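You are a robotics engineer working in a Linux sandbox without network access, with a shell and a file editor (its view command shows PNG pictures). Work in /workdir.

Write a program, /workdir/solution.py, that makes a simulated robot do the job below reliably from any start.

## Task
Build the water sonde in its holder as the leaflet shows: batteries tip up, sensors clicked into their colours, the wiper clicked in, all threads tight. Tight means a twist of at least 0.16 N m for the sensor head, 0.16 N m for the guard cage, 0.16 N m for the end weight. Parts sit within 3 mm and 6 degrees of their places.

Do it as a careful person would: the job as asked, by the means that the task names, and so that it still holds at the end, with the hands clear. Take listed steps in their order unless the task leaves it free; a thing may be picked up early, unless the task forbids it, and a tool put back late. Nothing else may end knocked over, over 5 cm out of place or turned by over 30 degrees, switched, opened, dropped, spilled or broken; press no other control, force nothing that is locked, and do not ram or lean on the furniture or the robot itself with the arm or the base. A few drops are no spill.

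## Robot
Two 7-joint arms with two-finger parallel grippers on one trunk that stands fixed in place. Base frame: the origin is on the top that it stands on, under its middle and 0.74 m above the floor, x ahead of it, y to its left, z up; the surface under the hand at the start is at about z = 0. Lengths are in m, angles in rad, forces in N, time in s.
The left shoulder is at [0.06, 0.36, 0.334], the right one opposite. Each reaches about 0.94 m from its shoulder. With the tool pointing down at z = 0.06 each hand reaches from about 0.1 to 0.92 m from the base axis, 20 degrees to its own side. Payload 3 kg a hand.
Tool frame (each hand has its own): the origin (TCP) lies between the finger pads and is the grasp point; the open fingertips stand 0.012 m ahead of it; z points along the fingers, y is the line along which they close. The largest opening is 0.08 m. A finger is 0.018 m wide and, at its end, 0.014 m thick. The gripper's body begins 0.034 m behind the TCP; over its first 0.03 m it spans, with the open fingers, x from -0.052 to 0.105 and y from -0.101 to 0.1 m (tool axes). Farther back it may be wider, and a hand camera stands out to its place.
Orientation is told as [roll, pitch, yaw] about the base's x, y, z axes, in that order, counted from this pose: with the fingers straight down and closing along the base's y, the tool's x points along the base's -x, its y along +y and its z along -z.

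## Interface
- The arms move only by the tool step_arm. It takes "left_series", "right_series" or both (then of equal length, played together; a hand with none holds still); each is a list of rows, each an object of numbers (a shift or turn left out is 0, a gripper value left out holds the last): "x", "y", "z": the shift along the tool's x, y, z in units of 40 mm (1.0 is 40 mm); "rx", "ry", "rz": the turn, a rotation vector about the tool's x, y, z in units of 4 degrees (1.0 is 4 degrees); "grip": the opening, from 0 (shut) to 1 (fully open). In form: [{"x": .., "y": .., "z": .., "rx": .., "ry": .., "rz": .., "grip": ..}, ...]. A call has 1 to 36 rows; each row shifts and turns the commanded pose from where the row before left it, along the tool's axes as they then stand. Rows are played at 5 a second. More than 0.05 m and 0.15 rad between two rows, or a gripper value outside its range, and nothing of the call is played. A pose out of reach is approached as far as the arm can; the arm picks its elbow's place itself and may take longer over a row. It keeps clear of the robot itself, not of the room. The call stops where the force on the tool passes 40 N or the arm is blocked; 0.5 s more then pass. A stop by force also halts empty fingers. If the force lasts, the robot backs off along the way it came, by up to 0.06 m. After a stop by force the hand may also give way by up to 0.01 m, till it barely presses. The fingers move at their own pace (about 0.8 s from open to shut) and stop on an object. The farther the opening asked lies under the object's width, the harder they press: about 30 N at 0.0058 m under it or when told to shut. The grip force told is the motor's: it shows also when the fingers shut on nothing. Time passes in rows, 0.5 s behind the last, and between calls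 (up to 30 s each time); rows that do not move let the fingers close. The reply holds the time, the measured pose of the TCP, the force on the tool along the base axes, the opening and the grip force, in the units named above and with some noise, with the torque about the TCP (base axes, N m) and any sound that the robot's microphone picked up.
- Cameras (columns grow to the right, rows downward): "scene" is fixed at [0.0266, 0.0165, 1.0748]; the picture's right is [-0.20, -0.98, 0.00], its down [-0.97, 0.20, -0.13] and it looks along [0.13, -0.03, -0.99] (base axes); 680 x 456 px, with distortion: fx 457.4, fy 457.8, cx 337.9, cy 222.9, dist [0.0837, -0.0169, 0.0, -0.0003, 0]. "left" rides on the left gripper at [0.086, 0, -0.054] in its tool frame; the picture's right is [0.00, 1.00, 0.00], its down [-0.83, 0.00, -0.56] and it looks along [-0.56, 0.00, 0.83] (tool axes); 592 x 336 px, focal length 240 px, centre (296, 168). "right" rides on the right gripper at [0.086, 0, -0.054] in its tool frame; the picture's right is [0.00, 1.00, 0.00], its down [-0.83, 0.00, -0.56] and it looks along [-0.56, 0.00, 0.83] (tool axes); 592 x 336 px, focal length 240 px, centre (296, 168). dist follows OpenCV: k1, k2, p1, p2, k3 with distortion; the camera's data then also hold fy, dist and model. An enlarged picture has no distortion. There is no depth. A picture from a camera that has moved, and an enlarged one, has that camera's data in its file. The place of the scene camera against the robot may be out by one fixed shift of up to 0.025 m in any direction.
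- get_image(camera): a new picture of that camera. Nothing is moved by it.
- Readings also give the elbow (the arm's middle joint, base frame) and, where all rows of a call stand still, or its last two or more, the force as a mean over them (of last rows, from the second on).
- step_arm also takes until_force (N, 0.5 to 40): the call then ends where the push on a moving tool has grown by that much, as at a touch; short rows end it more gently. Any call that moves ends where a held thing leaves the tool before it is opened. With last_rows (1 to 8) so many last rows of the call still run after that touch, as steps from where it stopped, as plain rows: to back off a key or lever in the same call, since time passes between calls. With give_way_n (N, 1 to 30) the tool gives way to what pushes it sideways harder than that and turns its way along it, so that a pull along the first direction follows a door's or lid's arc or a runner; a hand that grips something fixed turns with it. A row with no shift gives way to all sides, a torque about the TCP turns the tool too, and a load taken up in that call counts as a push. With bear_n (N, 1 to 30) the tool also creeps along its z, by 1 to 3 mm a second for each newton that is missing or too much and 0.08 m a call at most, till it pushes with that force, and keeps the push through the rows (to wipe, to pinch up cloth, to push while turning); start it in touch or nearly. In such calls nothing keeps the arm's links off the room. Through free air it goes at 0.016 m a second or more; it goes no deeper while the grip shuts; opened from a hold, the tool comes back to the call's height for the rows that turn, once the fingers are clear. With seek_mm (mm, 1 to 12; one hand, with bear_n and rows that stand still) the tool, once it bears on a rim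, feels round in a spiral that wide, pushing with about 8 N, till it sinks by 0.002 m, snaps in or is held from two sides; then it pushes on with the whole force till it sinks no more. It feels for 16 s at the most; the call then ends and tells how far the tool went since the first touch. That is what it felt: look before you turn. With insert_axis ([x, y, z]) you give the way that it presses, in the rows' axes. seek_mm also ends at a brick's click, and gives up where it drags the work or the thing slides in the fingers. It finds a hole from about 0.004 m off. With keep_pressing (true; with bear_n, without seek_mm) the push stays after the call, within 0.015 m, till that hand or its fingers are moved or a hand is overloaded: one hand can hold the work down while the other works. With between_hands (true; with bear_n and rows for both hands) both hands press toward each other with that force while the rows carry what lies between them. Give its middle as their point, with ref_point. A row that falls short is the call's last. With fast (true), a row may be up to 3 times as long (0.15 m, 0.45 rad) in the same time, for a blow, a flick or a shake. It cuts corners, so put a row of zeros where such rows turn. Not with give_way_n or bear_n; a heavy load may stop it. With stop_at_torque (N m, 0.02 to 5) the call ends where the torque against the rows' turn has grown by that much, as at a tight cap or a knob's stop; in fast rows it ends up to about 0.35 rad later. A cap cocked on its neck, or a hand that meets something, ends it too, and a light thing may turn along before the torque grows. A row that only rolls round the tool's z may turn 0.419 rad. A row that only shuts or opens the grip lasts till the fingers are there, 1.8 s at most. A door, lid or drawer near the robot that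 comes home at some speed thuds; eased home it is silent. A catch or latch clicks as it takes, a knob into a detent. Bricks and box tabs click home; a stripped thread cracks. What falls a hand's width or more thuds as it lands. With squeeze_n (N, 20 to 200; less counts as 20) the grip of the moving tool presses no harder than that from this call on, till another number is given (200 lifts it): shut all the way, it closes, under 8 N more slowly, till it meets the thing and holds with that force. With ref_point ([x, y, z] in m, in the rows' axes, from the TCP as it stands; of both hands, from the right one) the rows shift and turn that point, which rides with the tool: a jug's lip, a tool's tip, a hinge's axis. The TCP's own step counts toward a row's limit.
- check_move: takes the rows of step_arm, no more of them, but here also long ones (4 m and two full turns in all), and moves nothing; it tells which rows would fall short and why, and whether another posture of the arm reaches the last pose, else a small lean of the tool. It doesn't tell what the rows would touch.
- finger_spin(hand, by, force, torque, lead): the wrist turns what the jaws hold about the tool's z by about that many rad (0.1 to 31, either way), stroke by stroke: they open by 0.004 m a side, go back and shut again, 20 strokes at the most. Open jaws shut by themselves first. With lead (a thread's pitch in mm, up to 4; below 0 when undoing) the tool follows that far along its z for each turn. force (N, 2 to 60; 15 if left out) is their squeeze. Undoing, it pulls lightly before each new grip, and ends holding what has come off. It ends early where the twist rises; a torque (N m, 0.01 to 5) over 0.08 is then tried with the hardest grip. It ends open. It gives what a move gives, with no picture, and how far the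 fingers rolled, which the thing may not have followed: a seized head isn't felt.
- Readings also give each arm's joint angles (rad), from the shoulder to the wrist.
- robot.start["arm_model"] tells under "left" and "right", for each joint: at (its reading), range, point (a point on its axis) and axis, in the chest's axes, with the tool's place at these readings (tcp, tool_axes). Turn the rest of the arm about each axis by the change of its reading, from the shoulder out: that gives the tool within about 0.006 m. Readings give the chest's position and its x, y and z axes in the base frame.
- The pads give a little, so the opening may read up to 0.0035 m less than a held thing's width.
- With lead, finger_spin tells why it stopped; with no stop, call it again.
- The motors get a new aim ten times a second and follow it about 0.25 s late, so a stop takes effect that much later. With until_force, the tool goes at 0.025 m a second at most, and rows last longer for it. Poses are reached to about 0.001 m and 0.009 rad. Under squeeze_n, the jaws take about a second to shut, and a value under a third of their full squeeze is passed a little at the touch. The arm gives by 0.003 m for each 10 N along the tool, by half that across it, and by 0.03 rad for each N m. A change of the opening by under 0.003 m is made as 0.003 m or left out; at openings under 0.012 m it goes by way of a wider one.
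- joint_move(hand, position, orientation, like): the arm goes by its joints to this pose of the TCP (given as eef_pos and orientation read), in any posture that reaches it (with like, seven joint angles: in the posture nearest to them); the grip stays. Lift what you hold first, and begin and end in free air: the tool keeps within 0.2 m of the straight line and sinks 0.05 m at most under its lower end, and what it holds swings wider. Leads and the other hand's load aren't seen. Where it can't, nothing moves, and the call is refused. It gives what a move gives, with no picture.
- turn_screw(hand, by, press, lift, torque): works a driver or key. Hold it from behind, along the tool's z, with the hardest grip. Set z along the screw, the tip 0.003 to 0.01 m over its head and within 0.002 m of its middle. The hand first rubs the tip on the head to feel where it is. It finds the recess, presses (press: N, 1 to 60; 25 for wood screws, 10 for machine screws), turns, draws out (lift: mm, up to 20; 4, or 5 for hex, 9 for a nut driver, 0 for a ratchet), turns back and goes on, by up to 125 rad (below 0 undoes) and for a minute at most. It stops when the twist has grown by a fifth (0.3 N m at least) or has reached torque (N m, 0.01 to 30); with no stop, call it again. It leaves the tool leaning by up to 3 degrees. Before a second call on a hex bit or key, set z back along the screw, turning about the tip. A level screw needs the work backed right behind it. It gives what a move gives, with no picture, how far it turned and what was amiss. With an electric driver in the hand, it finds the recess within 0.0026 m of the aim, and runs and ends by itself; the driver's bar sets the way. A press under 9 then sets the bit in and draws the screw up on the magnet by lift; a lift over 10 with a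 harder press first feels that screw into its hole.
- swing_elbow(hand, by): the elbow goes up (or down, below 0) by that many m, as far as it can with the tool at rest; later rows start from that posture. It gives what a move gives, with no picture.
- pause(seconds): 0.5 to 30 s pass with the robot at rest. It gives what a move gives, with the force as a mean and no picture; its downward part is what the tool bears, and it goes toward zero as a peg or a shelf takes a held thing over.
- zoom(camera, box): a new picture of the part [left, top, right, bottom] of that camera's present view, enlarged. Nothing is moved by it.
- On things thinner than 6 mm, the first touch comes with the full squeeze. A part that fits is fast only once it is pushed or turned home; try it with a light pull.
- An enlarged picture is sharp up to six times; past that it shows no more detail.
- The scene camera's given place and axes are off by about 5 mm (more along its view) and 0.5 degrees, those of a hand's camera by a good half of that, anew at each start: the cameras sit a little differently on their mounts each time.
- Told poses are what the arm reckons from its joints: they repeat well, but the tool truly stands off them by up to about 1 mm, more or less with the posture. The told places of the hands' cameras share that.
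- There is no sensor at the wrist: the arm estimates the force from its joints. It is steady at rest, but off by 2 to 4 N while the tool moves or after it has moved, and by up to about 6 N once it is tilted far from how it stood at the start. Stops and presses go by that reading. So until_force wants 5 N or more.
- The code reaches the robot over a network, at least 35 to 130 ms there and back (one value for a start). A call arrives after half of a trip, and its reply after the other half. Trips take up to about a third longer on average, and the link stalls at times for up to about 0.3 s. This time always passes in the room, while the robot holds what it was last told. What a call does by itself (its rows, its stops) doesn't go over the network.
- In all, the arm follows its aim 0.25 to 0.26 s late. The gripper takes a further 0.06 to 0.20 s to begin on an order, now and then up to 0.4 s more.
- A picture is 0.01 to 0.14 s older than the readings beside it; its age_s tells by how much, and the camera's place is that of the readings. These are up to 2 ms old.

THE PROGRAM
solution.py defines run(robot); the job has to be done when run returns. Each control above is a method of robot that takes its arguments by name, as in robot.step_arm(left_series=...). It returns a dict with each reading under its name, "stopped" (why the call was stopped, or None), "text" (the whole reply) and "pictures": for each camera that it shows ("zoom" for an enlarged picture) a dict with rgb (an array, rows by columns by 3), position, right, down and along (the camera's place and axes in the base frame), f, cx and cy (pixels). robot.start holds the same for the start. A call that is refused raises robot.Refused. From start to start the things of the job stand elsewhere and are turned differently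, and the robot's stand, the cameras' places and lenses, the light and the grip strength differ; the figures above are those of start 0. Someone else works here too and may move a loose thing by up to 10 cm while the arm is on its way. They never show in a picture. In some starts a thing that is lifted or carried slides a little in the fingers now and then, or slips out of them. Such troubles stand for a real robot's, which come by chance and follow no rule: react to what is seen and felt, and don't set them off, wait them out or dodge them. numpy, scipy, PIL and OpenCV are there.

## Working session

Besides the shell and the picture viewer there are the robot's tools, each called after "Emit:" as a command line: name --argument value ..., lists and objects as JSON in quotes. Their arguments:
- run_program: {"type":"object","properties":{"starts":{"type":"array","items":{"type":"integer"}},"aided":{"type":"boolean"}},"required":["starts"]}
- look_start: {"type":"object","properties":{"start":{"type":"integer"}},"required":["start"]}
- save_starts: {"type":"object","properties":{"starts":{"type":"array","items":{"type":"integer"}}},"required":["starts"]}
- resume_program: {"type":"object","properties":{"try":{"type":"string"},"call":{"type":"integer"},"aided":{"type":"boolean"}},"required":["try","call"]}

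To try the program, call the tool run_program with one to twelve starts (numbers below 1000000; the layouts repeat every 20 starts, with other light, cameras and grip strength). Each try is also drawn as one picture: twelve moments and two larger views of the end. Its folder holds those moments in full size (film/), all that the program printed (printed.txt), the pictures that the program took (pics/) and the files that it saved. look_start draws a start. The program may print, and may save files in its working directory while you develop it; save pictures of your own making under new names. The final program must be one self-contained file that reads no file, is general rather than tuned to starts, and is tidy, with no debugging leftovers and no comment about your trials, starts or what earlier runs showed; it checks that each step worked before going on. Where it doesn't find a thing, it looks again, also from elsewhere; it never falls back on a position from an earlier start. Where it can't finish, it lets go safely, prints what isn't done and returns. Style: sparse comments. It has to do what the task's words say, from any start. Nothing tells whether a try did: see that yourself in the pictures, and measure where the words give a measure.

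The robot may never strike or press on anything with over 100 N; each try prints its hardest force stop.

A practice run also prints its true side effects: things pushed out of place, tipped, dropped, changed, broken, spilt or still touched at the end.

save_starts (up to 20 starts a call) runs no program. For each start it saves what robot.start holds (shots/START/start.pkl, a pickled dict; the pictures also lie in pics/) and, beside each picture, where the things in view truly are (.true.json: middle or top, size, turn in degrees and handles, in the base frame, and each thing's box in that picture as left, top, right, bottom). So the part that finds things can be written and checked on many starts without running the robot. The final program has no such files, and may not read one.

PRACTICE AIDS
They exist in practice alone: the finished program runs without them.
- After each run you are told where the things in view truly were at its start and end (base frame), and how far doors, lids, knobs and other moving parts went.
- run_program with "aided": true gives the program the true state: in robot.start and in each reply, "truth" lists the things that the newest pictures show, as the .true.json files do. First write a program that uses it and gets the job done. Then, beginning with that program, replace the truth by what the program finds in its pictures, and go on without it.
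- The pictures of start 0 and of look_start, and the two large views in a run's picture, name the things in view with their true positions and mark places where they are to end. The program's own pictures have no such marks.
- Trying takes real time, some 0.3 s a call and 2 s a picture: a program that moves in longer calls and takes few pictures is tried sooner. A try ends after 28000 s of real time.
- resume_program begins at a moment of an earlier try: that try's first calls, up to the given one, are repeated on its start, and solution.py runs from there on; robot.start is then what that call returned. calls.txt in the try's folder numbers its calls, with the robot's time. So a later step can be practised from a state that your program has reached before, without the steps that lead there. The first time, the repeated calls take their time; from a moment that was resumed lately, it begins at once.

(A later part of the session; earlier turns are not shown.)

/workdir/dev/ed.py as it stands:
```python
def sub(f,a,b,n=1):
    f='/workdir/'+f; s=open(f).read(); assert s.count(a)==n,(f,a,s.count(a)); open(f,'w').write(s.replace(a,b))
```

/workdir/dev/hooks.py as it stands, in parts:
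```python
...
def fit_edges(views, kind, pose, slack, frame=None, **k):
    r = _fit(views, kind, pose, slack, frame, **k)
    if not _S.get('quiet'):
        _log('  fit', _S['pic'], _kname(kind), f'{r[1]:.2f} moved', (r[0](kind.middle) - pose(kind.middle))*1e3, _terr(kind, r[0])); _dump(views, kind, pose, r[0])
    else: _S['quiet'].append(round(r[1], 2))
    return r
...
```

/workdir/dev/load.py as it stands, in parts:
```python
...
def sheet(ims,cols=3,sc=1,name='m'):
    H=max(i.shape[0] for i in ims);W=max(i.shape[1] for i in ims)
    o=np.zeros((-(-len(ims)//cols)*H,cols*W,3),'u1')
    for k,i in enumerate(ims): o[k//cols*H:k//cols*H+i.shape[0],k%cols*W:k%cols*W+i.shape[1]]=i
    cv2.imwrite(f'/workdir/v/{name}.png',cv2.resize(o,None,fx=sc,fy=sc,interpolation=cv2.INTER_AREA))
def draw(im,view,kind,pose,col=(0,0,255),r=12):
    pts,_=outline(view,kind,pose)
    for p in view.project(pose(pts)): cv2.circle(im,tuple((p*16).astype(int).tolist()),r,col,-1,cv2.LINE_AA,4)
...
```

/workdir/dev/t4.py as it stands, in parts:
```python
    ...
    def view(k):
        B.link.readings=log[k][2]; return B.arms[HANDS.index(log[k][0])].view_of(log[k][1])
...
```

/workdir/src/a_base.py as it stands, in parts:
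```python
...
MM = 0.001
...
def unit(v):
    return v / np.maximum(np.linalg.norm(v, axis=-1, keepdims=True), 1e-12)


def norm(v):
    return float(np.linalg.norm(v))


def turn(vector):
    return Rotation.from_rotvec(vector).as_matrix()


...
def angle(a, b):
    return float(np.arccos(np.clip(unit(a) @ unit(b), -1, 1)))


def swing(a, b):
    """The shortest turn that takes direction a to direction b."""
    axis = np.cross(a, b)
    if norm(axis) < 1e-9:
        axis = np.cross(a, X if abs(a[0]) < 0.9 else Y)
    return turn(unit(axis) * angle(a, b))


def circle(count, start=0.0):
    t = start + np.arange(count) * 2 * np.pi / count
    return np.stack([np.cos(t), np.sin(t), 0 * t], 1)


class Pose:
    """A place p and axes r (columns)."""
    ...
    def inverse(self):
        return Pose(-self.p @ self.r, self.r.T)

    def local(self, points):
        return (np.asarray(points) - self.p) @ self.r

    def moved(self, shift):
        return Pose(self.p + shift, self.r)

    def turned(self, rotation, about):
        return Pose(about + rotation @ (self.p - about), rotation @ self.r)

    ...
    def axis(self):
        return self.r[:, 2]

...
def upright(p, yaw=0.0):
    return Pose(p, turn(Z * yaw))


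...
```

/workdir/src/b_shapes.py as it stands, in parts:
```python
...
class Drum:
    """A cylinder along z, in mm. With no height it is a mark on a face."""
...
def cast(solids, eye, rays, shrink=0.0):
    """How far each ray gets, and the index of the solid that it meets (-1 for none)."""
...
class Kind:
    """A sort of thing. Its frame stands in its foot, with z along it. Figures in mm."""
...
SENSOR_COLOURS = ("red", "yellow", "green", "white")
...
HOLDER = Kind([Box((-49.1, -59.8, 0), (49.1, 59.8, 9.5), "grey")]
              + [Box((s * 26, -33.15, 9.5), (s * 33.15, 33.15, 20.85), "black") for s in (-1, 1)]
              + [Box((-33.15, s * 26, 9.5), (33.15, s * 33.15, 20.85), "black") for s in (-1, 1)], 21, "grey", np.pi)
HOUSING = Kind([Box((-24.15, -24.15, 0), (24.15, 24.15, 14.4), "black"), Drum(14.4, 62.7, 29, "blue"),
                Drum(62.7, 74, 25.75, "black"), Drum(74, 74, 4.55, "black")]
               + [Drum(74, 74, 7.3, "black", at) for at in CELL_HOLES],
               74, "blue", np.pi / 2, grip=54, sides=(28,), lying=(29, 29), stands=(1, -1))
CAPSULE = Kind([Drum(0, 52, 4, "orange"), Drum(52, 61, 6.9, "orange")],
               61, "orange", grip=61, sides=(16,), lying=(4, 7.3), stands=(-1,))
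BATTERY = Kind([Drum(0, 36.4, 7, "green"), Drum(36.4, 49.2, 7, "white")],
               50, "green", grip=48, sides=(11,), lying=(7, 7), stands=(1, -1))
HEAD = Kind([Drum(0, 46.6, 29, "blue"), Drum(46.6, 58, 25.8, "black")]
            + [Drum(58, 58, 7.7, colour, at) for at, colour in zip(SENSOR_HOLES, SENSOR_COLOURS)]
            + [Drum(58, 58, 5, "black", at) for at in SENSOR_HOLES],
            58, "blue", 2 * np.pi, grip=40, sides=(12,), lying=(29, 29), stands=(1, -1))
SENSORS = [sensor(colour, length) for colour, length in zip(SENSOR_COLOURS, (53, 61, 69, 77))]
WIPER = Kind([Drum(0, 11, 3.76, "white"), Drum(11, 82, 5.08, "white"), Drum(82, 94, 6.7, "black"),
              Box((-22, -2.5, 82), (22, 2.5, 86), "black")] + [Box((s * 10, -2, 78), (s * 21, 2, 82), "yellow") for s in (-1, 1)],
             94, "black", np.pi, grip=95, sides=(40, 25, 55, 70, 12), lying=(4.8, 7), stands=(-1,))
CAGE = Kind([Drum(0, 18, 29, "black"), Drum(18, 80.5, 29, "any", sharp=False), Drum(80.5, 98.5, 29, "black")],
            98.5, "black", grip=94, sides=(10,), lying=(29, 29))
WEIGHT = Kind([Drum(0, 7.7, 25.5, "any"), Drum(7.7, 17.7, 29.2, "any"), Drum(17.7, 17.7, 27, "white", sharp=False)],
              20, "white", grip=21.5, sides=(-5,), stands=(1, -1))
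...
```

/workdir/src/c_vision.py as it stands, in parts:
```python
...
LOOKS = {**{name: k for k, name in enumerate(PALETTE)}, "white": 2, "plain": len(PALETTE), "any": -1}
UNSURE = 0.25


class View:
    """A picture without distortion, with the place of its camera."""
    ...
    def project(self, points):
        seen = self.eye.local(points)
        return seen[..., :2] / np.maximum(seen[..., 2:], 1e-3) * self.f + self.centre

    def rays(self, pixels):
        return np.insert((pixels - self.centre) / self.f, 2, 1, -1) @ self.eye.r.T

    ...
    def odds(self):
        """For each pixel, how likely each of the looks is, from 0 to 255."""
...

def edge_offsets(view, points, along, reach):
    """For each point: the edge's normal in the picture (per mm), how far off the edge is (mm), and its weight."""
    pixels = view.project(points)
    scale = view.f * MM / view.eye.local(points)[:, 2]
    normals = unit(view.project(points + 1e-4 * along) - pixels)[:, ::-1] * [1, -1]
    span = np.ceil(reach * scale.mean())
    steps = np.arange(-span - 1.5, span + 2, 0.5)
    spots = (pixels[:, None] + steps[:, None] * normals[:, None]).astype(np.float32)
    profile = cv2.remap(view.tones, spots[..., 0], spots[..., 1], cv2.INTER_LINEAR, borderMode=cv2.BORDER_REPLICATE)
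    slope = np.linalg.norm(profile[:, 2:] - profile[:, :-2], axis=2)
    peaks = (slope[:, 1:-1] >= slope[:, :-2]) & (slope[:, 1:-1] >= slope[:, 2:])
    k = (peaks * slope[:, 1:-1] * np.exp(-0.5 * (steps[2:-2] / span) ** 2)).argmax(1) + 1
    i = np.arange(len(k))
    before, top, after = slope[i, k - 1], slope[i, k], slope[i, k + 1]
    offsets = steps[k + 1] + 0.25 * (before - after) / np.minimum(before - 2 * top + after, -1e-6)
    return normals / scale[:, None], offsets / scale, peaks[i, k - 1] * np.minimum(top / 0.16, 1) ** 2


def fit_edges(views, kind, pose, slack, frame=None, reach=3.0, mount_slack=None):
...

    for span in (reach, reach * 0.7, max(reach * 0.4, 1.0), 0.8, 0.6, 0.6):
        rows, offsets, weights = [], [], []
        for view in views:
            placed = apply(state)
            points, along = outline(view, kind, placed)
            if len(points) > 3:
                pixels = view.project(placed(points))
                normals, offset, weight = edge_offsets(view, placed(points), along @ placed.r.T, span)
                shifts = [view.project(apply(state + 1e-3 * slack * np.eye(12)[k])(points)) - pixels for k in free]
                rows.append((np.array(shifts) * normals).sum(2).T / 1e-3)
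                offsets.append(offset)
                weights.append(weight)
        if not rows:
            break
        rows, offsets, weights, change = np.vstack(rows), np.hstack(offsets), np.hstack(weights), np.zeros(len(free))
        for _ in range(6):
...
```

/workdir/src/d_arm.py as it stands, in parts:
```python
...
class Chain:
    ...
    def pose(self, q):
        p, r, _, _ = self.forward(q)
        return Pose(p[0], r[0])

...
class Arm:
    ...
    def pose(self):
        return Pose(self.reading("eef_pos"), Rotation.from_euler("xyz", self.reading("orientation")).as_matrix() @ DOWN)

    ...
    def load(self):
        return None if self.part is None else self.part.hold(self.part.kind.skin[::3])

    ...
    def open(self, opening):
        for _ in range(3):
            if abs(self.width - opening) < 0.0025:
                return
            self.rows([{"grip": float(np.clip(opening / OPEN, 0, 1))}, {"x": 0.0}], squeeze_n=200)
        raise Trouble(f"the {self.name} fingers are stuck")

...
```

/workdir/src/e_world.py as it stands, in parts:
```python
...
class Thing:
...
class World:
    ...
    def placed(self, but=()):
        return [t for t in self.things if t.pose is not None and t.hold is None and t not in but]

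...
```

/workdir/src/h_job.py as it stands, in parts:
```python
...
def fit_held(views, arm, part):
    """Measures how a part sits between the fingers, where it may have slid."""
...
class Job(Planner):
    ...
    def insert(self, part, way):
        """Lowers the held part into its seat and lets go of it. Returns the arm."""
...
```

```bash
cd /workdir && grep -v "  best\|  fit " runs/024_start6/log.txt | sed -n '5,75p' | cut -c1-200
```

```text
[92 137s]   plan_pick sensor head left end [179.5 -40.2  40. ] yaw 28 cost 0.14 q [1.3 0.  0.  2.7 0.  0.5 1.8](0.0, (0, 0), 0.02) cpu 0.5
[92 137s]   plan_pick guard cage right end [460.6   2.5  36.7] yaw 127 cost 1.10 q [ 0.3  0.3  0.4  2.4 -0.5  0.2 -1.1](0.0, (15, 0), 0.02) cpu 0.4
[92 137s]   plan_pick end weight right end [427.4 -76.9  21.5] yaw 150 cost 0.75 q [ 0.   0.2  0.6  2.5 -0.2  0.5 -1.8](0.0, (0, 0), 0.02) cpu 0.3
[92 137s]   plan_pick battery right end [298.7 105.5  48. ] yaw 150 cost 0.51 q [ 1.1  0.2 -0.   2.3  0.   0.6 -1.5](0.003, (0, 0), 0.02) cpu 1.2
[92 137s]   plan_pick battery right end [225.3  22.3  48. ] yaw -150 cost 0.59 q [ 1.2 -0.  -0.   2.7 -0.   0.5 -2.5](-0.003, (0, 0), 0.02) cpu 0.8
[92 137s] build battery housing
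[92 137s]   plan_pick battery housing right end [440.9 154.3  54. ] yaw 141 cost 0.06 q [ 0.9  0.5  0.   1.9  0.   0.8 -1.5](0.0, (0, 0), 0.02) cpu 0.4
[103 175s]   held 38 battery housing [0.82, 0.78, 0.49, 0.36, 0.29, 0.34] hold [-1.1  0.2 53.5] d [-1.1  0.2 -0.5] deg [-0.  -0.8  0.2] err [-0.5 -0.4  0.5] tilt 1.0/0 yaw 180/0
[106 178s]   held 39 battery housing [0.74, 0.71, 0.75, 0.35, 0.35, 0.29] hold [-0.6  0.1 53.9] d [ 0.4 -0.1  0.4] deg [-0.   0.6  0.1] err [-0.3 -0.4 -0.2] tilt 0.6/1 yaw 179/0
[108 180s]     r step_arm 8 {'until_force': 8} p [330.3   0.3  72.3] F [ 0.3  2.  -3.8] Mz 0.01 q7 -2.161 w 0.0581 row 6 (right hand): TOUCH was asked; the commanded pose now  
[110 181s]   held 40 battery housing [0.78, 0.45, 0.79, 0.32, 0.34, 0.29] hold [-0.7  0.5 54. ] d [-0.1  0.4  0.1] deg [-0.2 -0.3 -0.1] err [-0.1 -0.  -0.2] tilt 0.6/1 yaw 179/-1
[113 186s]     r step_arm 8 {'until_force': 8} p [330.3   0.2  62.5] F [ 0.7  0.3 -2.4] Mz 0.16 q7 -2.152 w 0.0581 row 8 (right hand): TOUCH was asked; the commanded pose now  
[115 189s] press_home right battery housing
[119 195s]     r step_arm 9 {'until_force': 8} p [330.    0.6  94.4] F [ 0.3  0.9 -0.4] Mz 0.03 q7 -2.192 w 0.0398 row 9 (right hand): the force on the tool passed its limit a 
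[120 196s] build drying capsule
[120 196s]   plan_pick drying capsule right end [318.6 170.8  66. ] yaw 165 cost 0.02 q [ 1.1  0.4 -0.   2.1  0.   0.7 -1.8](0.0, (0, 0), 0.02) cpu 0.6
[131 214s]   held 42 drying capsule [0.75, 0.64, 0.45, 0.5, 0.52, 0.37] hold [-0.5 -0.  61.1] d [-0.5 -0.   0.1] deg [ 0.  -0.5  0. ] err [ 0.2 -0.6 -0.1] tilt 0.7/0 yaw 134/-113
[134 216s]   held 43 drying capsule [0.6, 0.66, 0.37, 0.39, 0.5, 0.25] hold [ 5.1  0.1 60.1] d [ 5.5  0.1 -1. ] deg [-0.1  5.3 -0. ] err [ 2.  -1.9  1.6] tilt 5.3/1 yaw 134/-113
[136 218s]     r step_arm 17 {'until_force': 8} p [330.8   0.8 143.6] F [-0.9  1.   1.5] Mz 0.01 q7 -1.592 w 0.0125 row 5 (right hand): TOUCH was asked; the commanded pose now  
[138 219s]   held 44 drying capsule [0.68, 0.7, 0.69, 0.56, 0.49, 0.41] hold [ 6.1 -0.2 60. ] d [ 1.  -0.3 -0.1] deg [0.1 0.9 0. ] err [ 3.2 -3.   1. ] tilt 0.6/5 yaw 135/-112
[143 224s]     r step_arm 17 {'until_force': 8} p [330.8   0.1 143.4] F [1.  1.9 1.2] Mz 0.11 q7 -1.611 w 0.0125 row 4 (right hand): TOUCH was asked; the commanded pose now  
[144 240s]     r step_arm 5 {'seek_mm': 5} p [331.8  -2.5 108.5] F [ 1.9  0.4 -0.6] Mz 0.01 q7 -1.648 w 0.013 row 5 (right hand): it sank and bears again, or is held from 
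[146 243s] press_home right drying capsule
[150 250s]     r step_arm 9 {'until_force': 8} p [330.5   1.1 121.1] F [ 0.5 -1.4  0.1] Mz 0.12 q7 -1.426 w 0.0 row 8 (right hand): TOUCH was asked; the commanded pose now  
[151 250s] build battery
[151 250s]   plan_pick battery right end [298.7 105.5  48. ] yaw 150 cost 0.49 q [ 1.1  0.2 -0.   2.3  0.   0.6 -1.5](0.003, (0, 0), 0.02) cpu 1.0
[159 265s]     r step_arm 8  p [296.  105.1  93.3] F [ 0.1  1.8 -0.5] Mz -0.01 q7 -1.487 w 0.0 row 4 (right hand): the held thing left the tool; the comman 
[159 265s] !! TROUBLE in fetch : the battery left the right hand
[161 268s] search battery
[168 281s]   plan_pick battery right end [295.2 105.   48. ] yaw 150 cost 0.60 q [ 1.1  0.2 -0.   2.3  0.   0.6 -1.5](0.003, (0, 0), 0.02) cpu 1.0
[183 308s]   held 48 battery [0.91, 0.61, 0.78, 0.51, 0.37, 0.62] hold [-3.9  0.1 47.4] d [-0.9  0.1 -0.6] deg [-0.1 -1.   0. ] err [-0.3  0.2 -0.2] tilt 0.9/1 yaw 165/157
[186 312s]   held 49 battery [0.76, 0.76, 0.48, 0.41, 0.36, 0.36] hold [-3.5  0.3 47.3] d [ 0.4  0.2 -0. ] deg [-0.1  0.2  0. ] err [ 0.1  0.2 -0.4] tilt 0.4/1 yaw 165/158
[191 319s]     r step_arm 17 {'until_force': 8} p [348.2  -0.6  95.3] F [-0.2  2.   1.7] Mz 0.02 q7 -1.939 w 0.0132 row 17 (right hand): TOUCH was asked; the commanded pose now 
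[193 322s] press_home right battery
[197 328s]     r step_arm 9 {'until_force': 8} p [349.6  -0.2 110.8] F [-0.6 -1.3  0.7] Mz 0.07 q7 -2.241 w 0.0 row 9 (right hand): TOUCH was asked; the commanded pose now  
[198 330s] build battery
[198 330s]   plan_pick battery right end [225.3  22.3  48. ] yaw -150 cost 0.57 q [ 1.2 -0.  -0.   2.7 -0.   0.5 -2.5](-0.003, (0, 0), 0.02) cpu 0.7
[209 350s]   held 51 battery [0.81, 0.55, 0.74, 0.51, 0.24, 0.55] hold [ 1.2 -0.  46.9] d [-1.8 -0.  -1.1] deg [ 0.  -1.7  0. ] err [0.5 0.4 0.1] tilt 1.9/0 yaw -0/-129
[212 354s]   held 52 battery [0.74, 0.86, 0.38, 0.35, 0.46, 0.09] hold [ 6.  -0.1 46.3] d [ 4.8 -0.1 -0.5] deg [0.1 5.6 0. ] err [-1.4 -0.   0.3] tilt 5.3/2 yaw -0/-129
[214 356s]     r step_arm 17 {'until_force': 8} p [317.8   0.  128.9] F [1.  1.4 1.7] Mz 0.02 q7 1.11 w 0.0132 row 5 (right hand): TOUCH was asked; the commanded pose now  
[216 357s]   held 53 battery [0.82, 0.75, 0.79, 0.59, 0.48, 0.44] hold [ 6.2 -0.2 45.9] d [ 0.2 -0.1 -0.4] deg [0.1 0.  0. ] err [-2.2 -0.6  0.9] tilt 0.2/4 yaw 0/-128
[221 362s]     r step_arm 17 {'until_force': 8} p [318.5   0.6 128.8] F [0.  1.5 0.3] Mz -0.04 q7 1.107 w 0.0132 row 4 (right hand): TOUCH was asked; the commanded pose now  
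[222 371s]     r step_arm 5 {'seek_mm': 5} p [315.7  -0.3  94.9] F [ 1.2  0.4 -0.2] Mz -0.04 q7 1.168 w 0.0132 row 5 (right hand): it sank and bears again, or is held from 
[224 374s] press_home right battery
[228 380s]     r step_arm 9 {'until_force': 8} p [311.3  -0.6 110.5] F [ 1.2 -0.3  0.9] Mz 0.06 q7 0.974 w 0.0 row 8 (right hand): TOUCH was asked; the commanded pose now  
[229 381s] build battery
[229 381s]   plan_pick battery right end [110.3 184.2  48. ] yaw 105 cost 1.01 q [ 0.7  0.4  0.8  2.2 -0.5  0.7 -0. ](0.003, (0, 0), 0.02) cpu 0.2
[241 400s]   held 55 battery [0.89, 0.59, 0.64, 0.52, 0.36, 0.5] hold [-4.6  0.  47.1] d [-1.6  0.  -0.9] deg [-0.  -1.6 -0. ] err [ 0.1  1.3 -0.8] tilt 1.5/0 yaw 90/84
[244 404s]   held 56 battery [0.69, 0.76, 0.57, 0.38, 0.44, 0.33] hold [ 0.6  0.2 46.4] d [ 5.2  0.2 -0.7] deg [-0.1  6.1 -0. ] err [ 0.4 -2.   0.4] tilt 6.1/1 yaw 90/84
[246 406s]     r step_arm 17 {'until_force': 8} p [329.8 -18.2 128.5] F [ 0.   0.9 -0.5] Mz 0.0 q7 -0.771 w 0.013 row 5 (right hand): TOUCH was asked; the commanded pose now  
[248 407s]   held 57 battery [0.7, 0.73, 0.68, 0.55, 0.47, 0.3] hold [ 1.3  0.1 46.5] d [ 0.7 -0.1  0.1] deg [0.1 0.6 0. ] err [ 0.7 -1.9 -0.1] tilt 0.8/4 yaw 90/84
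[252 411s]     r step_arm 17 {'until_force': 8} p [330.2 -18.2 128.1] F [0.4 0.4 0.6] Mz 0.06 q7 -0.803 w 0.013 row 4 (right hand): TOUCH was asked; the commanded pose now  
[253 419s]     r step_arm 5 {'seek_mm': 5} p [331.1 -19.6  94.7] F [ 0.2 -0.6  2.1] Mz 0.11 q7 -0.798 w 0.0132 row 5 (right hand): it sank and bears again, or is held from 
[255 422s] press_home right battery
[259 428s]     r step_arm 9 {'until_force': 8} p [330.2 -18.7 110.8] F [ 0.3 -0.8  0.3] Mz -0.07 q7 -0.649 w 0.0 row 8 (right hand): TOUCH was asked; the commanded pose now  
[260 429s] build battery
[260 429s]   plan_pick battery right end [174.  327.4  48. ] yaw 180 cost 2.36 q [ 0.7  1.   0.7  1.4  0.1  1.2 -1.9](0.003, (0, -42), 0.02) cpu 1.0
[262 432s] REFUSED joint_move it found no way there; nothing moved
[264 433s] REFUSED joint_move it found no way there; nothing moved
[266 434s] REFUSED joint_move it found no way there; nothing moved
[268 436s] REFUSED joint_move it found no way there; nothing moved
[270 438s] REFUSED joint_move it found no way there; nothing moved
[272 439s] REFUSED joint_move it found no way there; nothing moved
[272 439s] !! TROUBLE in fetch : the right arm finds no way
[272 439s]   plan_pick battery right end [172.5 324.8  48. ] yaw 120 cost 2.97 q [ 0.6  0.8  0.9  2.   0.1  0.1 -1.1](0.003, (0, -42), 0.02) cpu 1.0
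[273 439s] REFUSED joint_move it found no way there; nothing moved
[275 442s] REFUSED joint_move it found no way there; nothing moved
[277 444s] REFUSED joint_move it found no way there; nothing moved
[279 446s] REFUSED joint_move it found no way there; nothing moved
[281 448s] REFUSED joint_move it found no way there; nothing moved
[283 450s] REFUSED joint_move it found no way there; nothing moved
```

View /workdir/runs/024_start6/film.png

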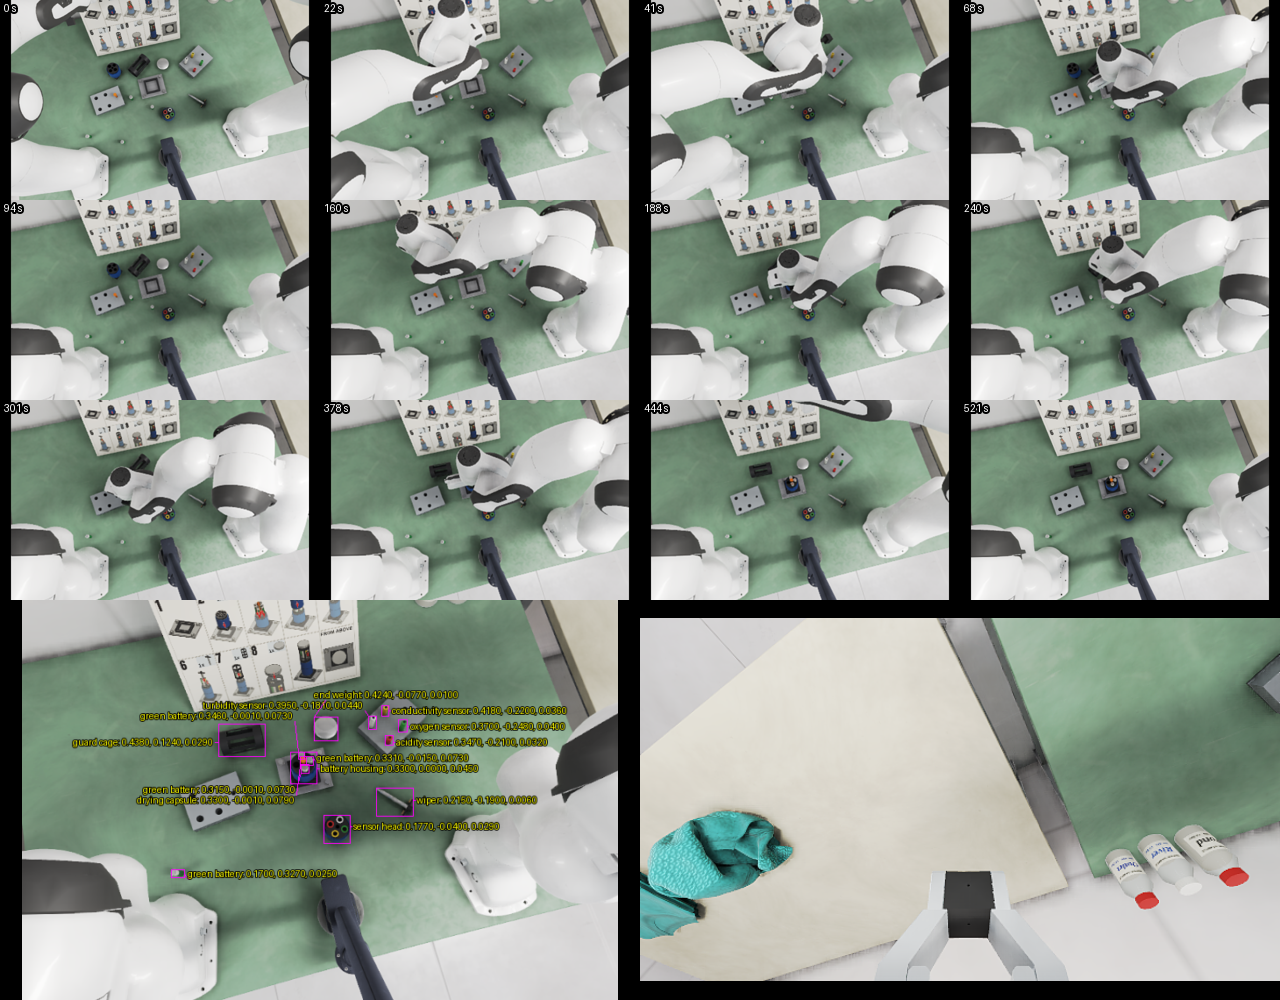

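```bash
cd /workdir && cat dev/load.py | head -40; ls runs/024_start6/pics | sed -n '1,5p;100,110p'; ls runs/024_start6/pics | wc -l
```

```text
import pickle,time,glob,sys
for f in sorted(glob.glob('/workdir/src/[a-z]_*.py')): exec(compile(open(f).read(),f,'exec'))
np.set_printoptions(precision=2,suppress=True,linewidth=160)
def sheet(ims,cols=3,sc=1,name='m'):
    H=max(i.shape[0] for i in ims);W=max(i.shape[1] for i in ims)
    o=np.zeros((-(-len(ims)//cols)*H,cols*W,3),'u1')
    for k,i in enumerate(ims): o[k//cols*H:k//cols*H+i.shape[0],k%cols*W:k%cols*W+i.shape[1]]=i
    cv2.imwrite(f'/workdir/v/{name}.png',cv2.resize(o,None,fx=sc,fy=sc,interpolation=cv2.INTER_AREA))
def draw(im,view,kind,pose,col=(0,0,255),r=12):
    pts,_=outline(view,kind,pose)
    for p in view.project(pose(pts)): cv2.circle(im,tuple((p*16).astype(int).tolist()),r,col,-1,cv2.LINE_AA,4)
def classes(v):
    cols=np.array([(90,140,90),(0,0,0),(220,220,220),(255,60,0),(0,255,0),(0,0,255),(0,255,255),(0,140,255)])
    return ((v.odds[:-1].T/255.)@cols).reshape(*v.rgb.shape).astype('u1')
000_left.json
000_left.png
000_right.json
000_right.png
000_scene.json
204_zoom.png
213_zoom.json
213_zoom.png
216_zoom.json
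216_zoom.png
233_zoom.json
233_zoom.png
241_zoom.json
241_zoom.png
244_zoom.json
244_zoom.png
120
```

```bash
cd /workdir && cat > dev/fits.py <<'E'
exec(open('/workdir/dev/load.py').read())
KN = {'battery housing':HOUSING,'green battery':BATTERY,'drying capsule':CAPSULE,'sensor head':HEAD,'acidity sensor':SENSORS[0],'conductivity sensor':SENSORS[1],'oxygen sensor':SENSORS[2],'turbidity sensor':SENSORS[3],'wiper':WIPER,'guard cage':CAGE,'end weight':WEIGHT,'holder':HOLDER}
def records(run):
    f=open(f'/workdir/runs/{run}/fits.pkl','rb'); out=[]
    while 1:
        try: r=pickle.load(f); r['run']=run; out.append(r)
        except EOFError: return out
def views_of(r):
    pics=sorted(glob.glob(f"/workdir/runs/{r['run']}/pics/*_zoom.png"),key=lambda s:int(s.split('/')[-1].split('_')[0]))
    n=len(r['views']); out=[]
    for k,(p,R,f,c,scr) in enumerate(r['views']):
        rgb=cv2.imread(pics[r['pic']-n+k])[...,::-1].copy()
        v=View(rgb,Pose(p,R),f,c)
        for so,pp,rr in scr:
            sol=[]
            for t,ce,ha in so:
                s=object.__new__(Drum if t=='Drum' else Box); s.centre,s.half=ce,ha; sol.append(s)
            v.screens.append((sol,Pose(pp,rr)))
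        out.append(v)
    return out
E
cat > dev/f1.py <<'E'
exec(open('/workdir/dev/fits.py').read())
run=sys.argv[1]; want=[int(a) for a in sys.argv[2:]]; ims=[]
for r in records(run):
    if r['pic'] in want and ('tool' in r or len([x for x in records(run) if x['pic']==r['pic']])==1):
        for v in views_of(r):
            im=v.rgb[...,::-1].copy(); im=cv2.resize(im,None,fx=1,fy=1)
            draw(im,v,KN[r['kind']],Pose(*r['before']),(0,255,255),10); draw(im,v,KN[r['kind']],Pose(*r['after']),(0,0,255),10)
            cv2.putText(im,str(r['pic']),(5,20),0,.7,(255,0,255),2); ims.append(im)
sheet(ims,2,1.0)
E
python3 dev/f1.py 024_start6 42 43 51 52 55 56
```

```text
(no output)
```

View /workdir/v/m.png

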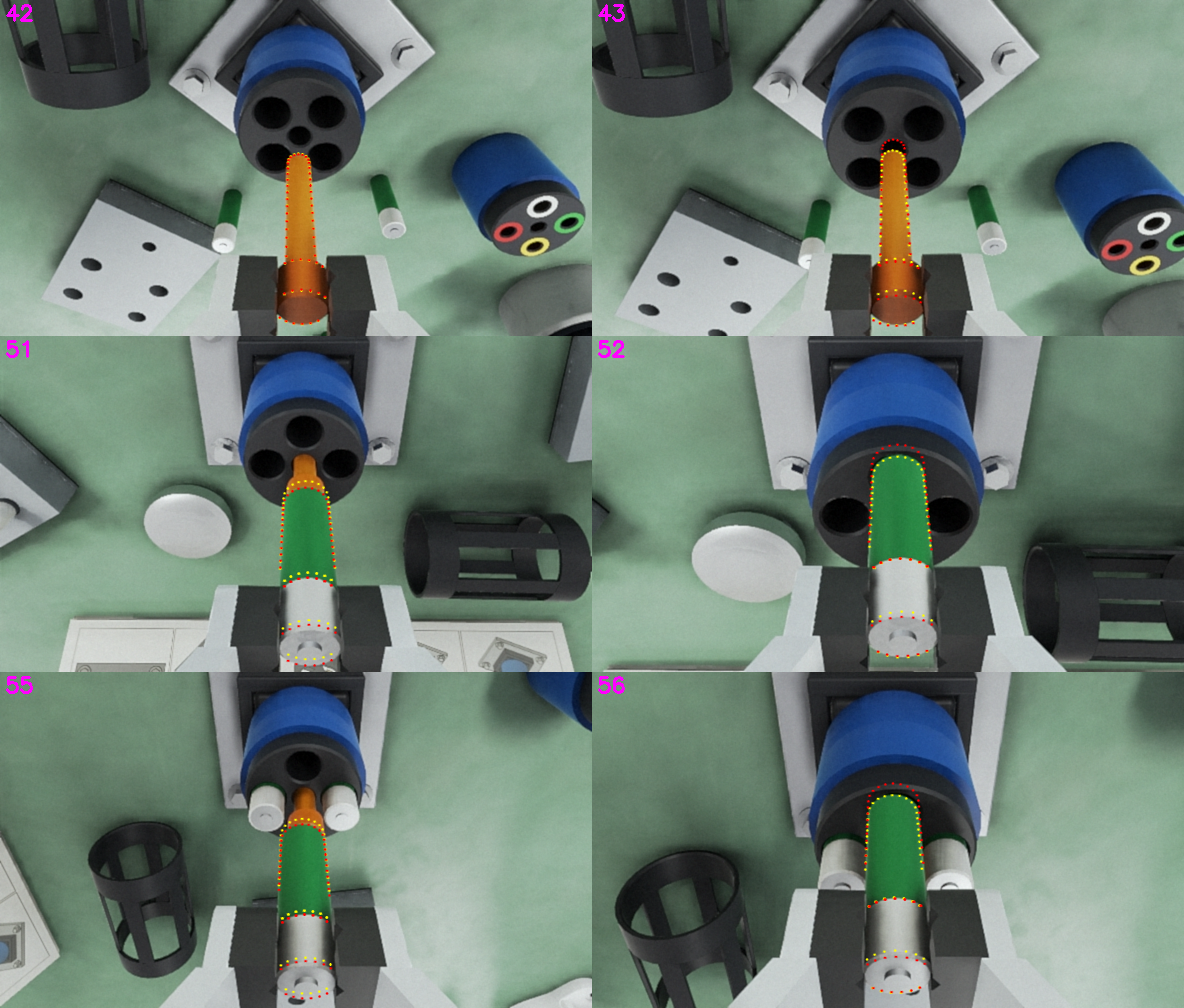

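```bash
cd /workdir && cat > dev/f2.py <<'E'
# replay in-hand fits, with the starting hold disturbed as by a slide
exec(open('/workdir/dev/fits.py').read())
class A: pass
runs=[a for a in sys.argv[1:] if not a.startswith('-')]; verbose='-v' in sys.argv; stats={}
t0=time.process_time();n=0
for run in runs:
  for r in records(run):
    if 'tool' not in r or not r['truth']: continue
    kind=KN[r['kind']]; T=[x for x in r['truth'] if KN.get(x['name']) is kind]
    if not T: continue
    views=views_of(r); arm=A(); arm.pose=Pose(*r['tool']); before=Pose(*r['before'])
    x=min(T,key=lambda x:norm(before(kind.middle)-x['centre']))
    if abs(x['tilt'])>2 and x['tilt']<80: continue
    if before.axis[2]>0.9: before=before.turned(swing(before.axis,Z),arm.pose.p)
    res=[]
    for slide,tilt in ((0,0),(0.004,0),(0.008,0),(0,0.1),(0,-0.1),(0.004,0.06),(0.004,-0.15)):
        part=Thing('p',kind); part.hold=arm.pose.inverse()@before.turned(turn(arm.pose.r[:,1]*-tilt),arm.pose.p).moved(slide*Z)
        fit_held(views,arm,part); p=arm.pose@part.hold; n+=1
        e=(p(kind.middle)-x['centre'])*1e3; t=np.degrees(angle(p.axis,Z))-x['tilt']
        res.append(f"{norm(e[:2]):.1f}/{e[2]:+.1f}/{t:+.0f}"); stats.setdefault((r['kind'],slide==tilt==0),[]).append((norm(e[:2]),e[2],abs(t)))
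        bad=norm(e[:2])>1.8 or abs(t)>2.5 or abs(e[2])>2.5
        if bad: res[-1]='*'+res[-1]
    if verbose and any(s[0]=='*' for s in res): print(run,r['pic'],r['kind'],*res)
for k,v in sorted(stats.items()):
    v=np.array(v); print(k,len(v),'bad',((v[:,0]>1.8)|(v[:,2]>2.5)|(abs(v[:,1])>2.5)).sum(),'median',np.median(v,0))
print('cpu per fit',(time.process_time()-t0)/n)
E
python3 dev/f2.py 023_start1 024_start1 024_start6 024_start9
```

```text
('battery housing', False) 54 bad 0 median [0.57 0.65 0.5 ]
('battery housing', True) 9 bad 0 median [0.61 0.65 0.49]
('drying capsule', False) 42 bad 26 median [2.11 1.13 4.26]
('drying capsule', True) 7 bad 3 median [0.8  1.07 0.87]
('green battery', False) 180 bad 38 median [0.78 0.21 1.26]
('green battery', True) 30 bad 3 median [0.76 0.16 0.84]
('sensor head', False) 174 bad 11 median [0.53 1.5  0.32]
('sensor head', True) 29 bad 0 median [0.52 1.46 0.13]
cpu per fit 0.07665939854857143
```

```bash
cd /workdir && python3 - <<'E'
import sys; sys.path.insert(0,'dev')
from ed import sub
sub('src/c_vision.py','''def edge_offsets(view, points, along, reach):
    """For each point: the edge's normal in the picture (per mm), how far off the edge is (mm), and its weight."""
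    pixels = view.project(points)
    scale = view.f * MM / view.eye.local(points)[:, 2]
    normals = unit(view.project(points + 1e-4 * along) - pixels)[:, ::-1] * [1, -1]
''','''def colour_match(view, kind, pose, pixels, normals, spots):
    """How well each spot would do as the edge, by the colours that the thing has on either side of it."""
    match, looks = 1.0, np.array([LOOKS[solid.colour] for solid in kind.solids] + [-1])
    for side in (-2.0 * normals, 2.0 * normals):
        look = looks[cast(kind.solids, pose.local(view.eye.p), view.rays(pixels + side) @ pose.r)[1], None]
        x, y = np.moveaxis(np.clip(np.round(spots + side[:, None]), 0, view.size - 1).astype(int), 2, 0)
        match = match * np.where(look < 0, 1, np.clip(view.odds[look, y * view.size[0] + x] / CM[0], CM[1], 1))
    return match


def edge_offsets(view, kind, pose, points, along, reach):
    """For each point: the edge's normal in the picture (per mm), how far off the edge is (mm), and its weight."""
    pixels = view.project(pose(points))
    scale = view.f * MM / view.eye.local(pose(points))[:, 2]
    normals = unit(view.project(pose(points + 1e-4 * along)) - pixels)[:, ::-1] * [1, -1]
''')
sub('src/c_vision.py','''    k = (peaks * slope[:, 1:-1] * np.exp(-0.5 * (steps[2:-2] / span) ** 2)).argmax(1) + 1
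''','''    peaks = peaks * colour_match(view, kind, pose, pixels, normals, spots[:, 2:-2])
    k = (peaks * slope[:, 1:-1] * np.exp(-0.5 * (steps[2:-2] / span) ** 2)).argmax(1) + 1
''')
sub('src/c_vision.py',"edge_offsets(view, placed(points), along @ placed.r.T, span)","edge_offsets(view, kind, placed, points, along, span)")
sub('src/c_vision.py',"UNSURE = 0.25\n","UNSURE = 0.25\nimport os; CM = eval(os.environ.get('CM', '(100, 0.1)'))\n")
E
for cm in "(100,0.1)" "(50,0.1)" "(150,0.03)"; do echo $cm; CM=$cm python3 dev/f2.py 023_start1 024_start1 024_start6 024_start9 & done; wait
```

```text
(100,0.1)
(50,0.1)
(150,0.03)
('battery housing', False) 54 bad 0 median [0.53 0.63 0.53]
('battery housing', True) 9 bad 0 median [0.54 0.62 0.48]
('drying capsule', False) 42 bad 17 median [0.82 0.79 0.87]
('drying capsule', True) 7 bad 0 median [0.6  0.1  0.68]
('green battery', False) 180 bad 20 median [0.67 0.16 1.15]
('green battery', True) 30 bad 0 median [0.63 0.1  0.84]
('sensor head', False) 174 bad 11 median [0.56 1.51 0.29]
('sensor head', True) 29 bad 0 median [0.52 1.48 0.15]
cpu per fit 0.09830905862095239
('battery housing', False) 54 bad 0 median [0.55 0.67 0.55]
('battery housing', True) 9 bad 0 median [0.55 0.63 0.47]
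('drying capsule', False) 42 bad 18 median [0.94 0.87 0.86]
('drying capsule', True) 7 bad 0 median [0.6  0.1  0.68]
('green battery', False) 180 bad 21 median [0.68 0.18 1.13]
('green battery', True) 30 bad 1 median [0.67 0.06 0.82]
('sensor head', False) 174 bad 7 median [0.53 1.53 0.32]
('sensor head', True) 29 bad 0 median [0.52 1.62 0.16]
cpu per fit 0.0984759629295238
('battery housing', False) 54 bad 0 median [0.54 0.67 0.54]
('battery housing', True) 9 bad 0 median [0.55 0.62 0.47]
('drying capsule', False) 42 bad 18 median [0.89 0.79 0.86]
('drying capsule', True) 7 bad 0 median [0.61 0.1  0.68]
('green battery', False) 180 bad 22 median [0.69 0.18 1.16]
('green battery', True) 30 bad 1 median [0.67 0.04 0.83]
('sensor head', False) 174 bad 10 median [0.55 1.53 0.3 ]
('sensor head', True) 29 bad 0 median [0.53 1.48 0.16]
cpu per fit 0.10028794589142857
```

```bash
cd /workdir && CM="(150,0.03)" python3 dev/f2.py -v 023_start1 024_start1 024_start6 024_start9
```

```text
023_start1 33 drying capsule 1.1/-0.1/+1 1.1/+0.2/+1 *2.8/+8.3/+6 1.1/-0.1/+1 *3.5/+1.1/+6 *1.6/+0.3/+3 *5.2/+1.5/+8
023_start1 37 green battery 0.7/+0.6/-1 0.6/+0.6/-1 *2.5/+1.0/+5 0.7/+0.6/-1 0.7/+0.6/-1 0.6/+0.5/-0 0.6/+0.4/-0
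023_start1 43 green battery 0.5/-0.2/-1 0.5/-0.3/-0 *1.3/+3.5/+4 0.5/-0.2/-1 0.5/-0.2/-1 0.5/-0.4/-0 0.6/-0.7/+0
023_start1 51 sensor head 0.3/+2.2/+0 0.3/+2.2/+0 0.3/+2.2/+0 0.3/+2.2/+0 0.2/+2.0/+0 *0.5/+2.6/+1 0.2/+1.9/+1
023_start1 54 sensor head 0.5/+2.3/+0 *0.7/+2.8/+1 0.6/+2.3/+0 *0.7/+2.8/+1 0.5/+2.1/+0 *0.7/+2.7/+0 0.5/+2.2/+0
023_start1 60 sensor head 0.5/+2.1/+0 *0.6/+2.6/+1 0.5/+2.1/+0 *0.6/+2.6/+1 0.5/+2.0/+0 *0.7/+2.6/+1 0.5/+2.0/+0
024_start1 33 drying capsule 0.3/+1.2/-0 0.2/+0.8/-0 *2.7/+9.0/+5 0.3/+1.2/-0 0.3/+1.2/-0 0.3/+1.4/+0 *5.2/+2.7/+7
024_start1 34 drying capsule 0.4/+0.8/-1 0.3/+0.7/-1 *2.8/+8.9/+5 0.4/+0.8/-1 0.4/+0.8/-1 1.3/+0.7/+2 *7.8/+1.4/+13
024_start1 37 green battery 0.5/-0.1/-1 0.5/-0.2/-1 0.5/+0.1/-1 0.5/-0.1/-1 *2.1/+0.2/+5 0.5/-0.2/-0 *2.7/-0.2/+7
024_start1 40 green battery 1.2/+0.6/+1 1.1/+0.9/+1 1.1/+0.8/+1 1.2/+0.6/+1 1.2/+0.6/+1 1.2/+0.8/+2 *1.3/+1.5/+3
024_start1 43 green battery 0.4/+0.2/+1 0.5/+0.4/+1 0.5/+0.3/+1 0.4/+0.2/+1 0.4/+0.2/+1 0.5/+0.4/+1 *2.1/+0.9/+3
024_start1 44 green battery 0.5/+0.3/-1 0.5/+0.3/-1 *1.5/+4.2/+4 0.5/+0.3/-1 0.5/+0.3/-1 0.6/+0.2/-0 *2.2/+5.9/+6
024_start1 47 green battery 0.5/+0.2/-1 0.4/+0.6/-1 *1.5/+0.6/+4 0.5/+0.2/-1 *1.7/+0.4/+5 1.1/+0.4/+2 1.2/+1.0/+1
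024_start1 51 sensor head 0.3/+2.1/+0 0.3/+2.2/+0 *0.3/+9.5/+0 0.3/+2.1/+0 0.4/+2.0/+0 0.3/+2.1/+0 *0.1/+7.0/+2
024_start6 42 drying capsule 0.6/-0.1/+1 0.6/-0.2/+1 *3.6/+9.8/+7 0.6/-0.1/+1 0.6/-0.1/+1 0.6/-0.1/+1 *2.3/-0.0/+3
024_start6 43 drying capsule 0.4/+0.6/-1 0.3/+0.5/-1 *2.8/+8.9/+6 0.4/+0.6/-1 0.4/+0.6/-1 0.4/+0.5/-1 0.3/+0.4/-0
024_start6 51 green battery 0.5/+0.2/+2 *1.8/-0.0/+5 *1.4/+0.3/+5 *1.7/+0.0/+5 0.5/+0.2/+2 0.6/+0.2/+2 1.3/+0.5/+2
024_start6 52 green battery 0.4/-0.1/-1 0.2/+0.1/-2 0.3/+0.1/-2 0.4/-0.1/-1 *1.5/+0.3/+4 0.5/-0.2/-1 0.5/-0.3/-1
024_start6 56 green battery 0.7/+0.0/-1 0.7/-0.0/-1 *2.0/+0.6/+5 0.7/+0.0/-1 0.7/+0.0/-1 1.6/-0.2/+2 *2.1/+5.9/+6
024_start9 41 drying capsule 0.8/-0.0/+0 0.8/-0.1/+0 *2.6/+9.7/+7 0.8/-0.0/+0 0.8/-0.0/+0 0.8/+0.0/+1 *1.4/+4.3/+2
024_start9 42 drying capsule 0.6/+0.1/+0 0.5/+1.9/+1 *2.7/+10.1/+8 0.6/+0.1/+0 *5.8/+1.0/+12 *1.0/+4.7/+4 *7.2/+1.1/+14
024_start9 48 green battery 0.9/+0.7/+2 0.6/+1.0/+2 0.6/+0.9/+2 0.9/+0.7/+2 0.9/+0.7/+2 0.7/+1.0/+2 *1.7/+1.6/+3
024_start9 51 green battery 1.6/-0.4/+2 1.3/-0.1/+2 1.3/-0.2/+2 1.6/-0.4/+2 1.6/-0.4/+2 1.3/-0.1/+2 *0.9/+0.4/+3
024_start9 52 green battery 0.3/+0.3/-1 0.3/+0.2/-1 *0.9/+3.5/+3 0.3/+0.3/-1 0.3/+0.3/-1 0.3/+0.1/-1 0.3/-0.1/-1
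024_start9 55 green battery 0.4/+0.2/-1 0.5/+0.1/-1 0.3/+0.3/-1 0.4/+0.2/-1 *2.0/+0.4/+5 0.4/+0.0/-0 1.5/+0.8/+2
024_start9 59 sensor head 0.8/+1.7/+0 0.9/+1.9/+1 *1.4/+14.5/+0 0.9/+2.0/+1 0.8/+1.6/+0 0.9/+1.9/+1 *1.5/+7.0/+2
('battery housing', False) 54 bad 0 median [0.53 0.63 0.53]
('battery housing', True) 9 bad 0 median [0.54 0.62 0.48]
('drying capsule', False) 42 bad 17 median [0.82 0.79 0.87]
('drying capsule', True) 7 bad 0 median [0.6  0.1  0.68]
('green battery', False) 180 bad 20 median [0.67 0.16 1.15]
('green battery', True) 30 bad 0 median [0.63 0.1  0.84]
('sensor head', False) 174 bad 11 median [0.56 1.51 0.29]
('sensor head', True) 29 bad 0 median [0.52 1.48 0.15]
cpu per fit 0.09003796864000001
```

```bash
cd /workdir && python3 - <<'E'
import sys; sys.path.insert(0,'dev')
from ed import sub
sub('src/c_vision.py',"import os; CM = eval(os.environ.get('CM', '(100, 0.1)'))\n","")
sub('src/c_vision.py',"/ CM[0], CM[1], 1)","/ 150, 0.03, 1)")
E
python3 dev/f1.py 024_start1 49 50 48 30
```

```text
(no output)
```

View /workdir/v/m.png

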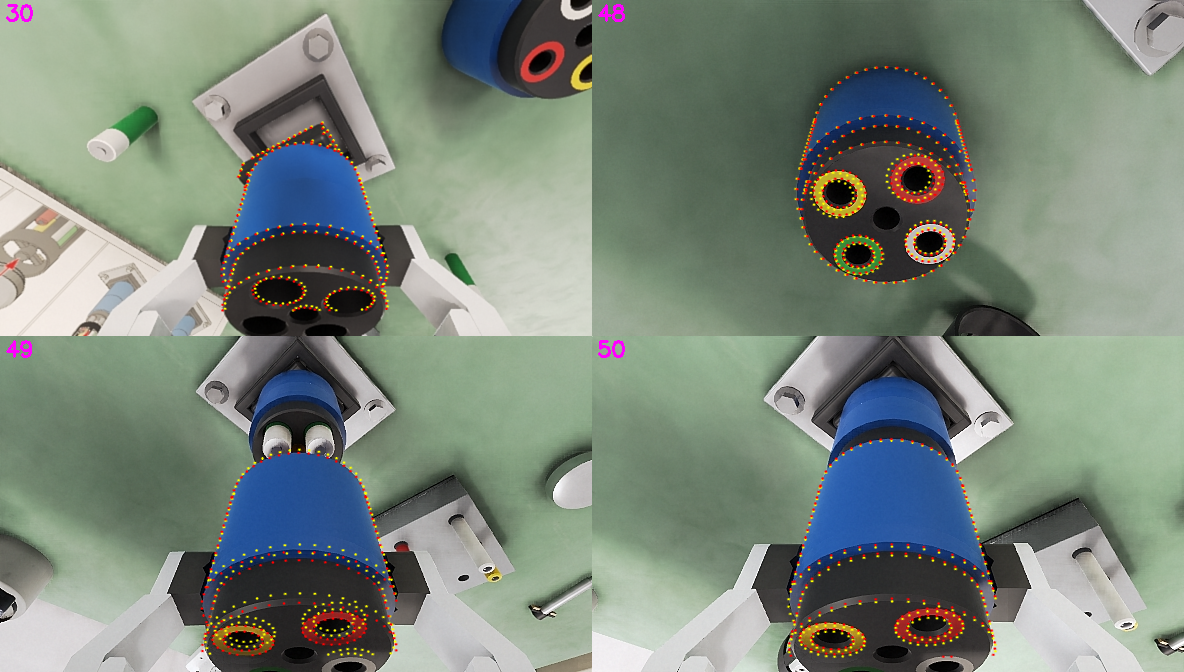

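```bash
cd /workdir && cat > dev/f3.py <<'E'
exec(open('/workdir/dev/fits.py').read())
from scipy.optimize import minimize
data=[]
for run in ['023_start1','024_start1','024_start9']:
  for r in records(run):
    if r['kind']!='sensor head' or not r['truth']: continue
    T=[x for x in r['truth'] if x['name']=='sensor head']
    if not T or T[0]['tilt']>0: continue
    a=Pose(*r['after'])
    if a.axis[2]<.99 or abs(a.p[2]+.029-T[0]['centre'][2])>.004: continue
    data.append((views_of(r),a,T[0],'tool' in r))
print(len(data),sum(d[3] for d in data), data[0][2])
data=[d for d in data if not d[3]]+[d for d in data if d[3]][::3]
def head(b,t,rt,rr,rh,r1=7.7,r2=5):
    H=circle(4)*rh
    return Kind([Drum(0, b, 29, "blue"), Drum(b, t, rt, "black")]+ [Drum(rr, rr, r1, c, at) for at, c in zip(H, SENSOR_COLOURS)]+ [Drum(rr, rr, r2, "black", at) for at in H],58, "blue", 2 * np.pi)
def ev(p):
    k=head(*p); S=[]
    for views,a,T,held in data:
        pose=upright([a.p[0],a.p[1],T['centre'][2]-.029 if held else 0],a.yaw)
        q,s,_=fit_edges(views,k,pose,[1,1,0,0,0,2],reach=1.5); S.append((s,*((q.p-pose.p)[:2]*1e3),held))
    S=np.array(S); return S[S[:,3]==0,0].mean(),S[S[:,3]==1,0].mean()
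p=[46.6,58,25.8,58.05,16.6,7.7,5]; print(p,ev(p))
for it in range(2):
  for i,st in enumerate([.7,.7,.4,.6,.3,.3,.3]):
    best=None
    for d in (-2,-1,0,1,2):
        q=list(p); q[i]+=d*st/(it+1); q[3]=max(q[3],q[1]+.05); e=ev(q)
        if best is None or sum(e)>best[0]: best=(sum(e),q,e)
    p=best[1]
  print(np.round(p,2),best[2])
E
python3 dev/f3.py
```

```text
32 29 {'name': 'sensor head', 'centre': [0.248, -0.107, 0.029], 'size': [0.058, 0.058, 0.058], 'yaw': 7.0, 'tilt': 0, 'foot_top_z': [0.0, 0.058]}
[46.6, 58, 25.8, 58.05, 16.6, 7.7, 5] (np.float64(0.67378054752987), np.float64(0.41238162131081035))
[45.9  58.7  25.4  59.35 16.6   8.    5.  ] (np.float64(0.8102476537565022), np.float64(0.5990389813842474))
[46.6  58.   25.6  59.35 16.6   8.    5.  ] (np.float64(0.9016824157938096), np.float64(0.7578320885324852))
```

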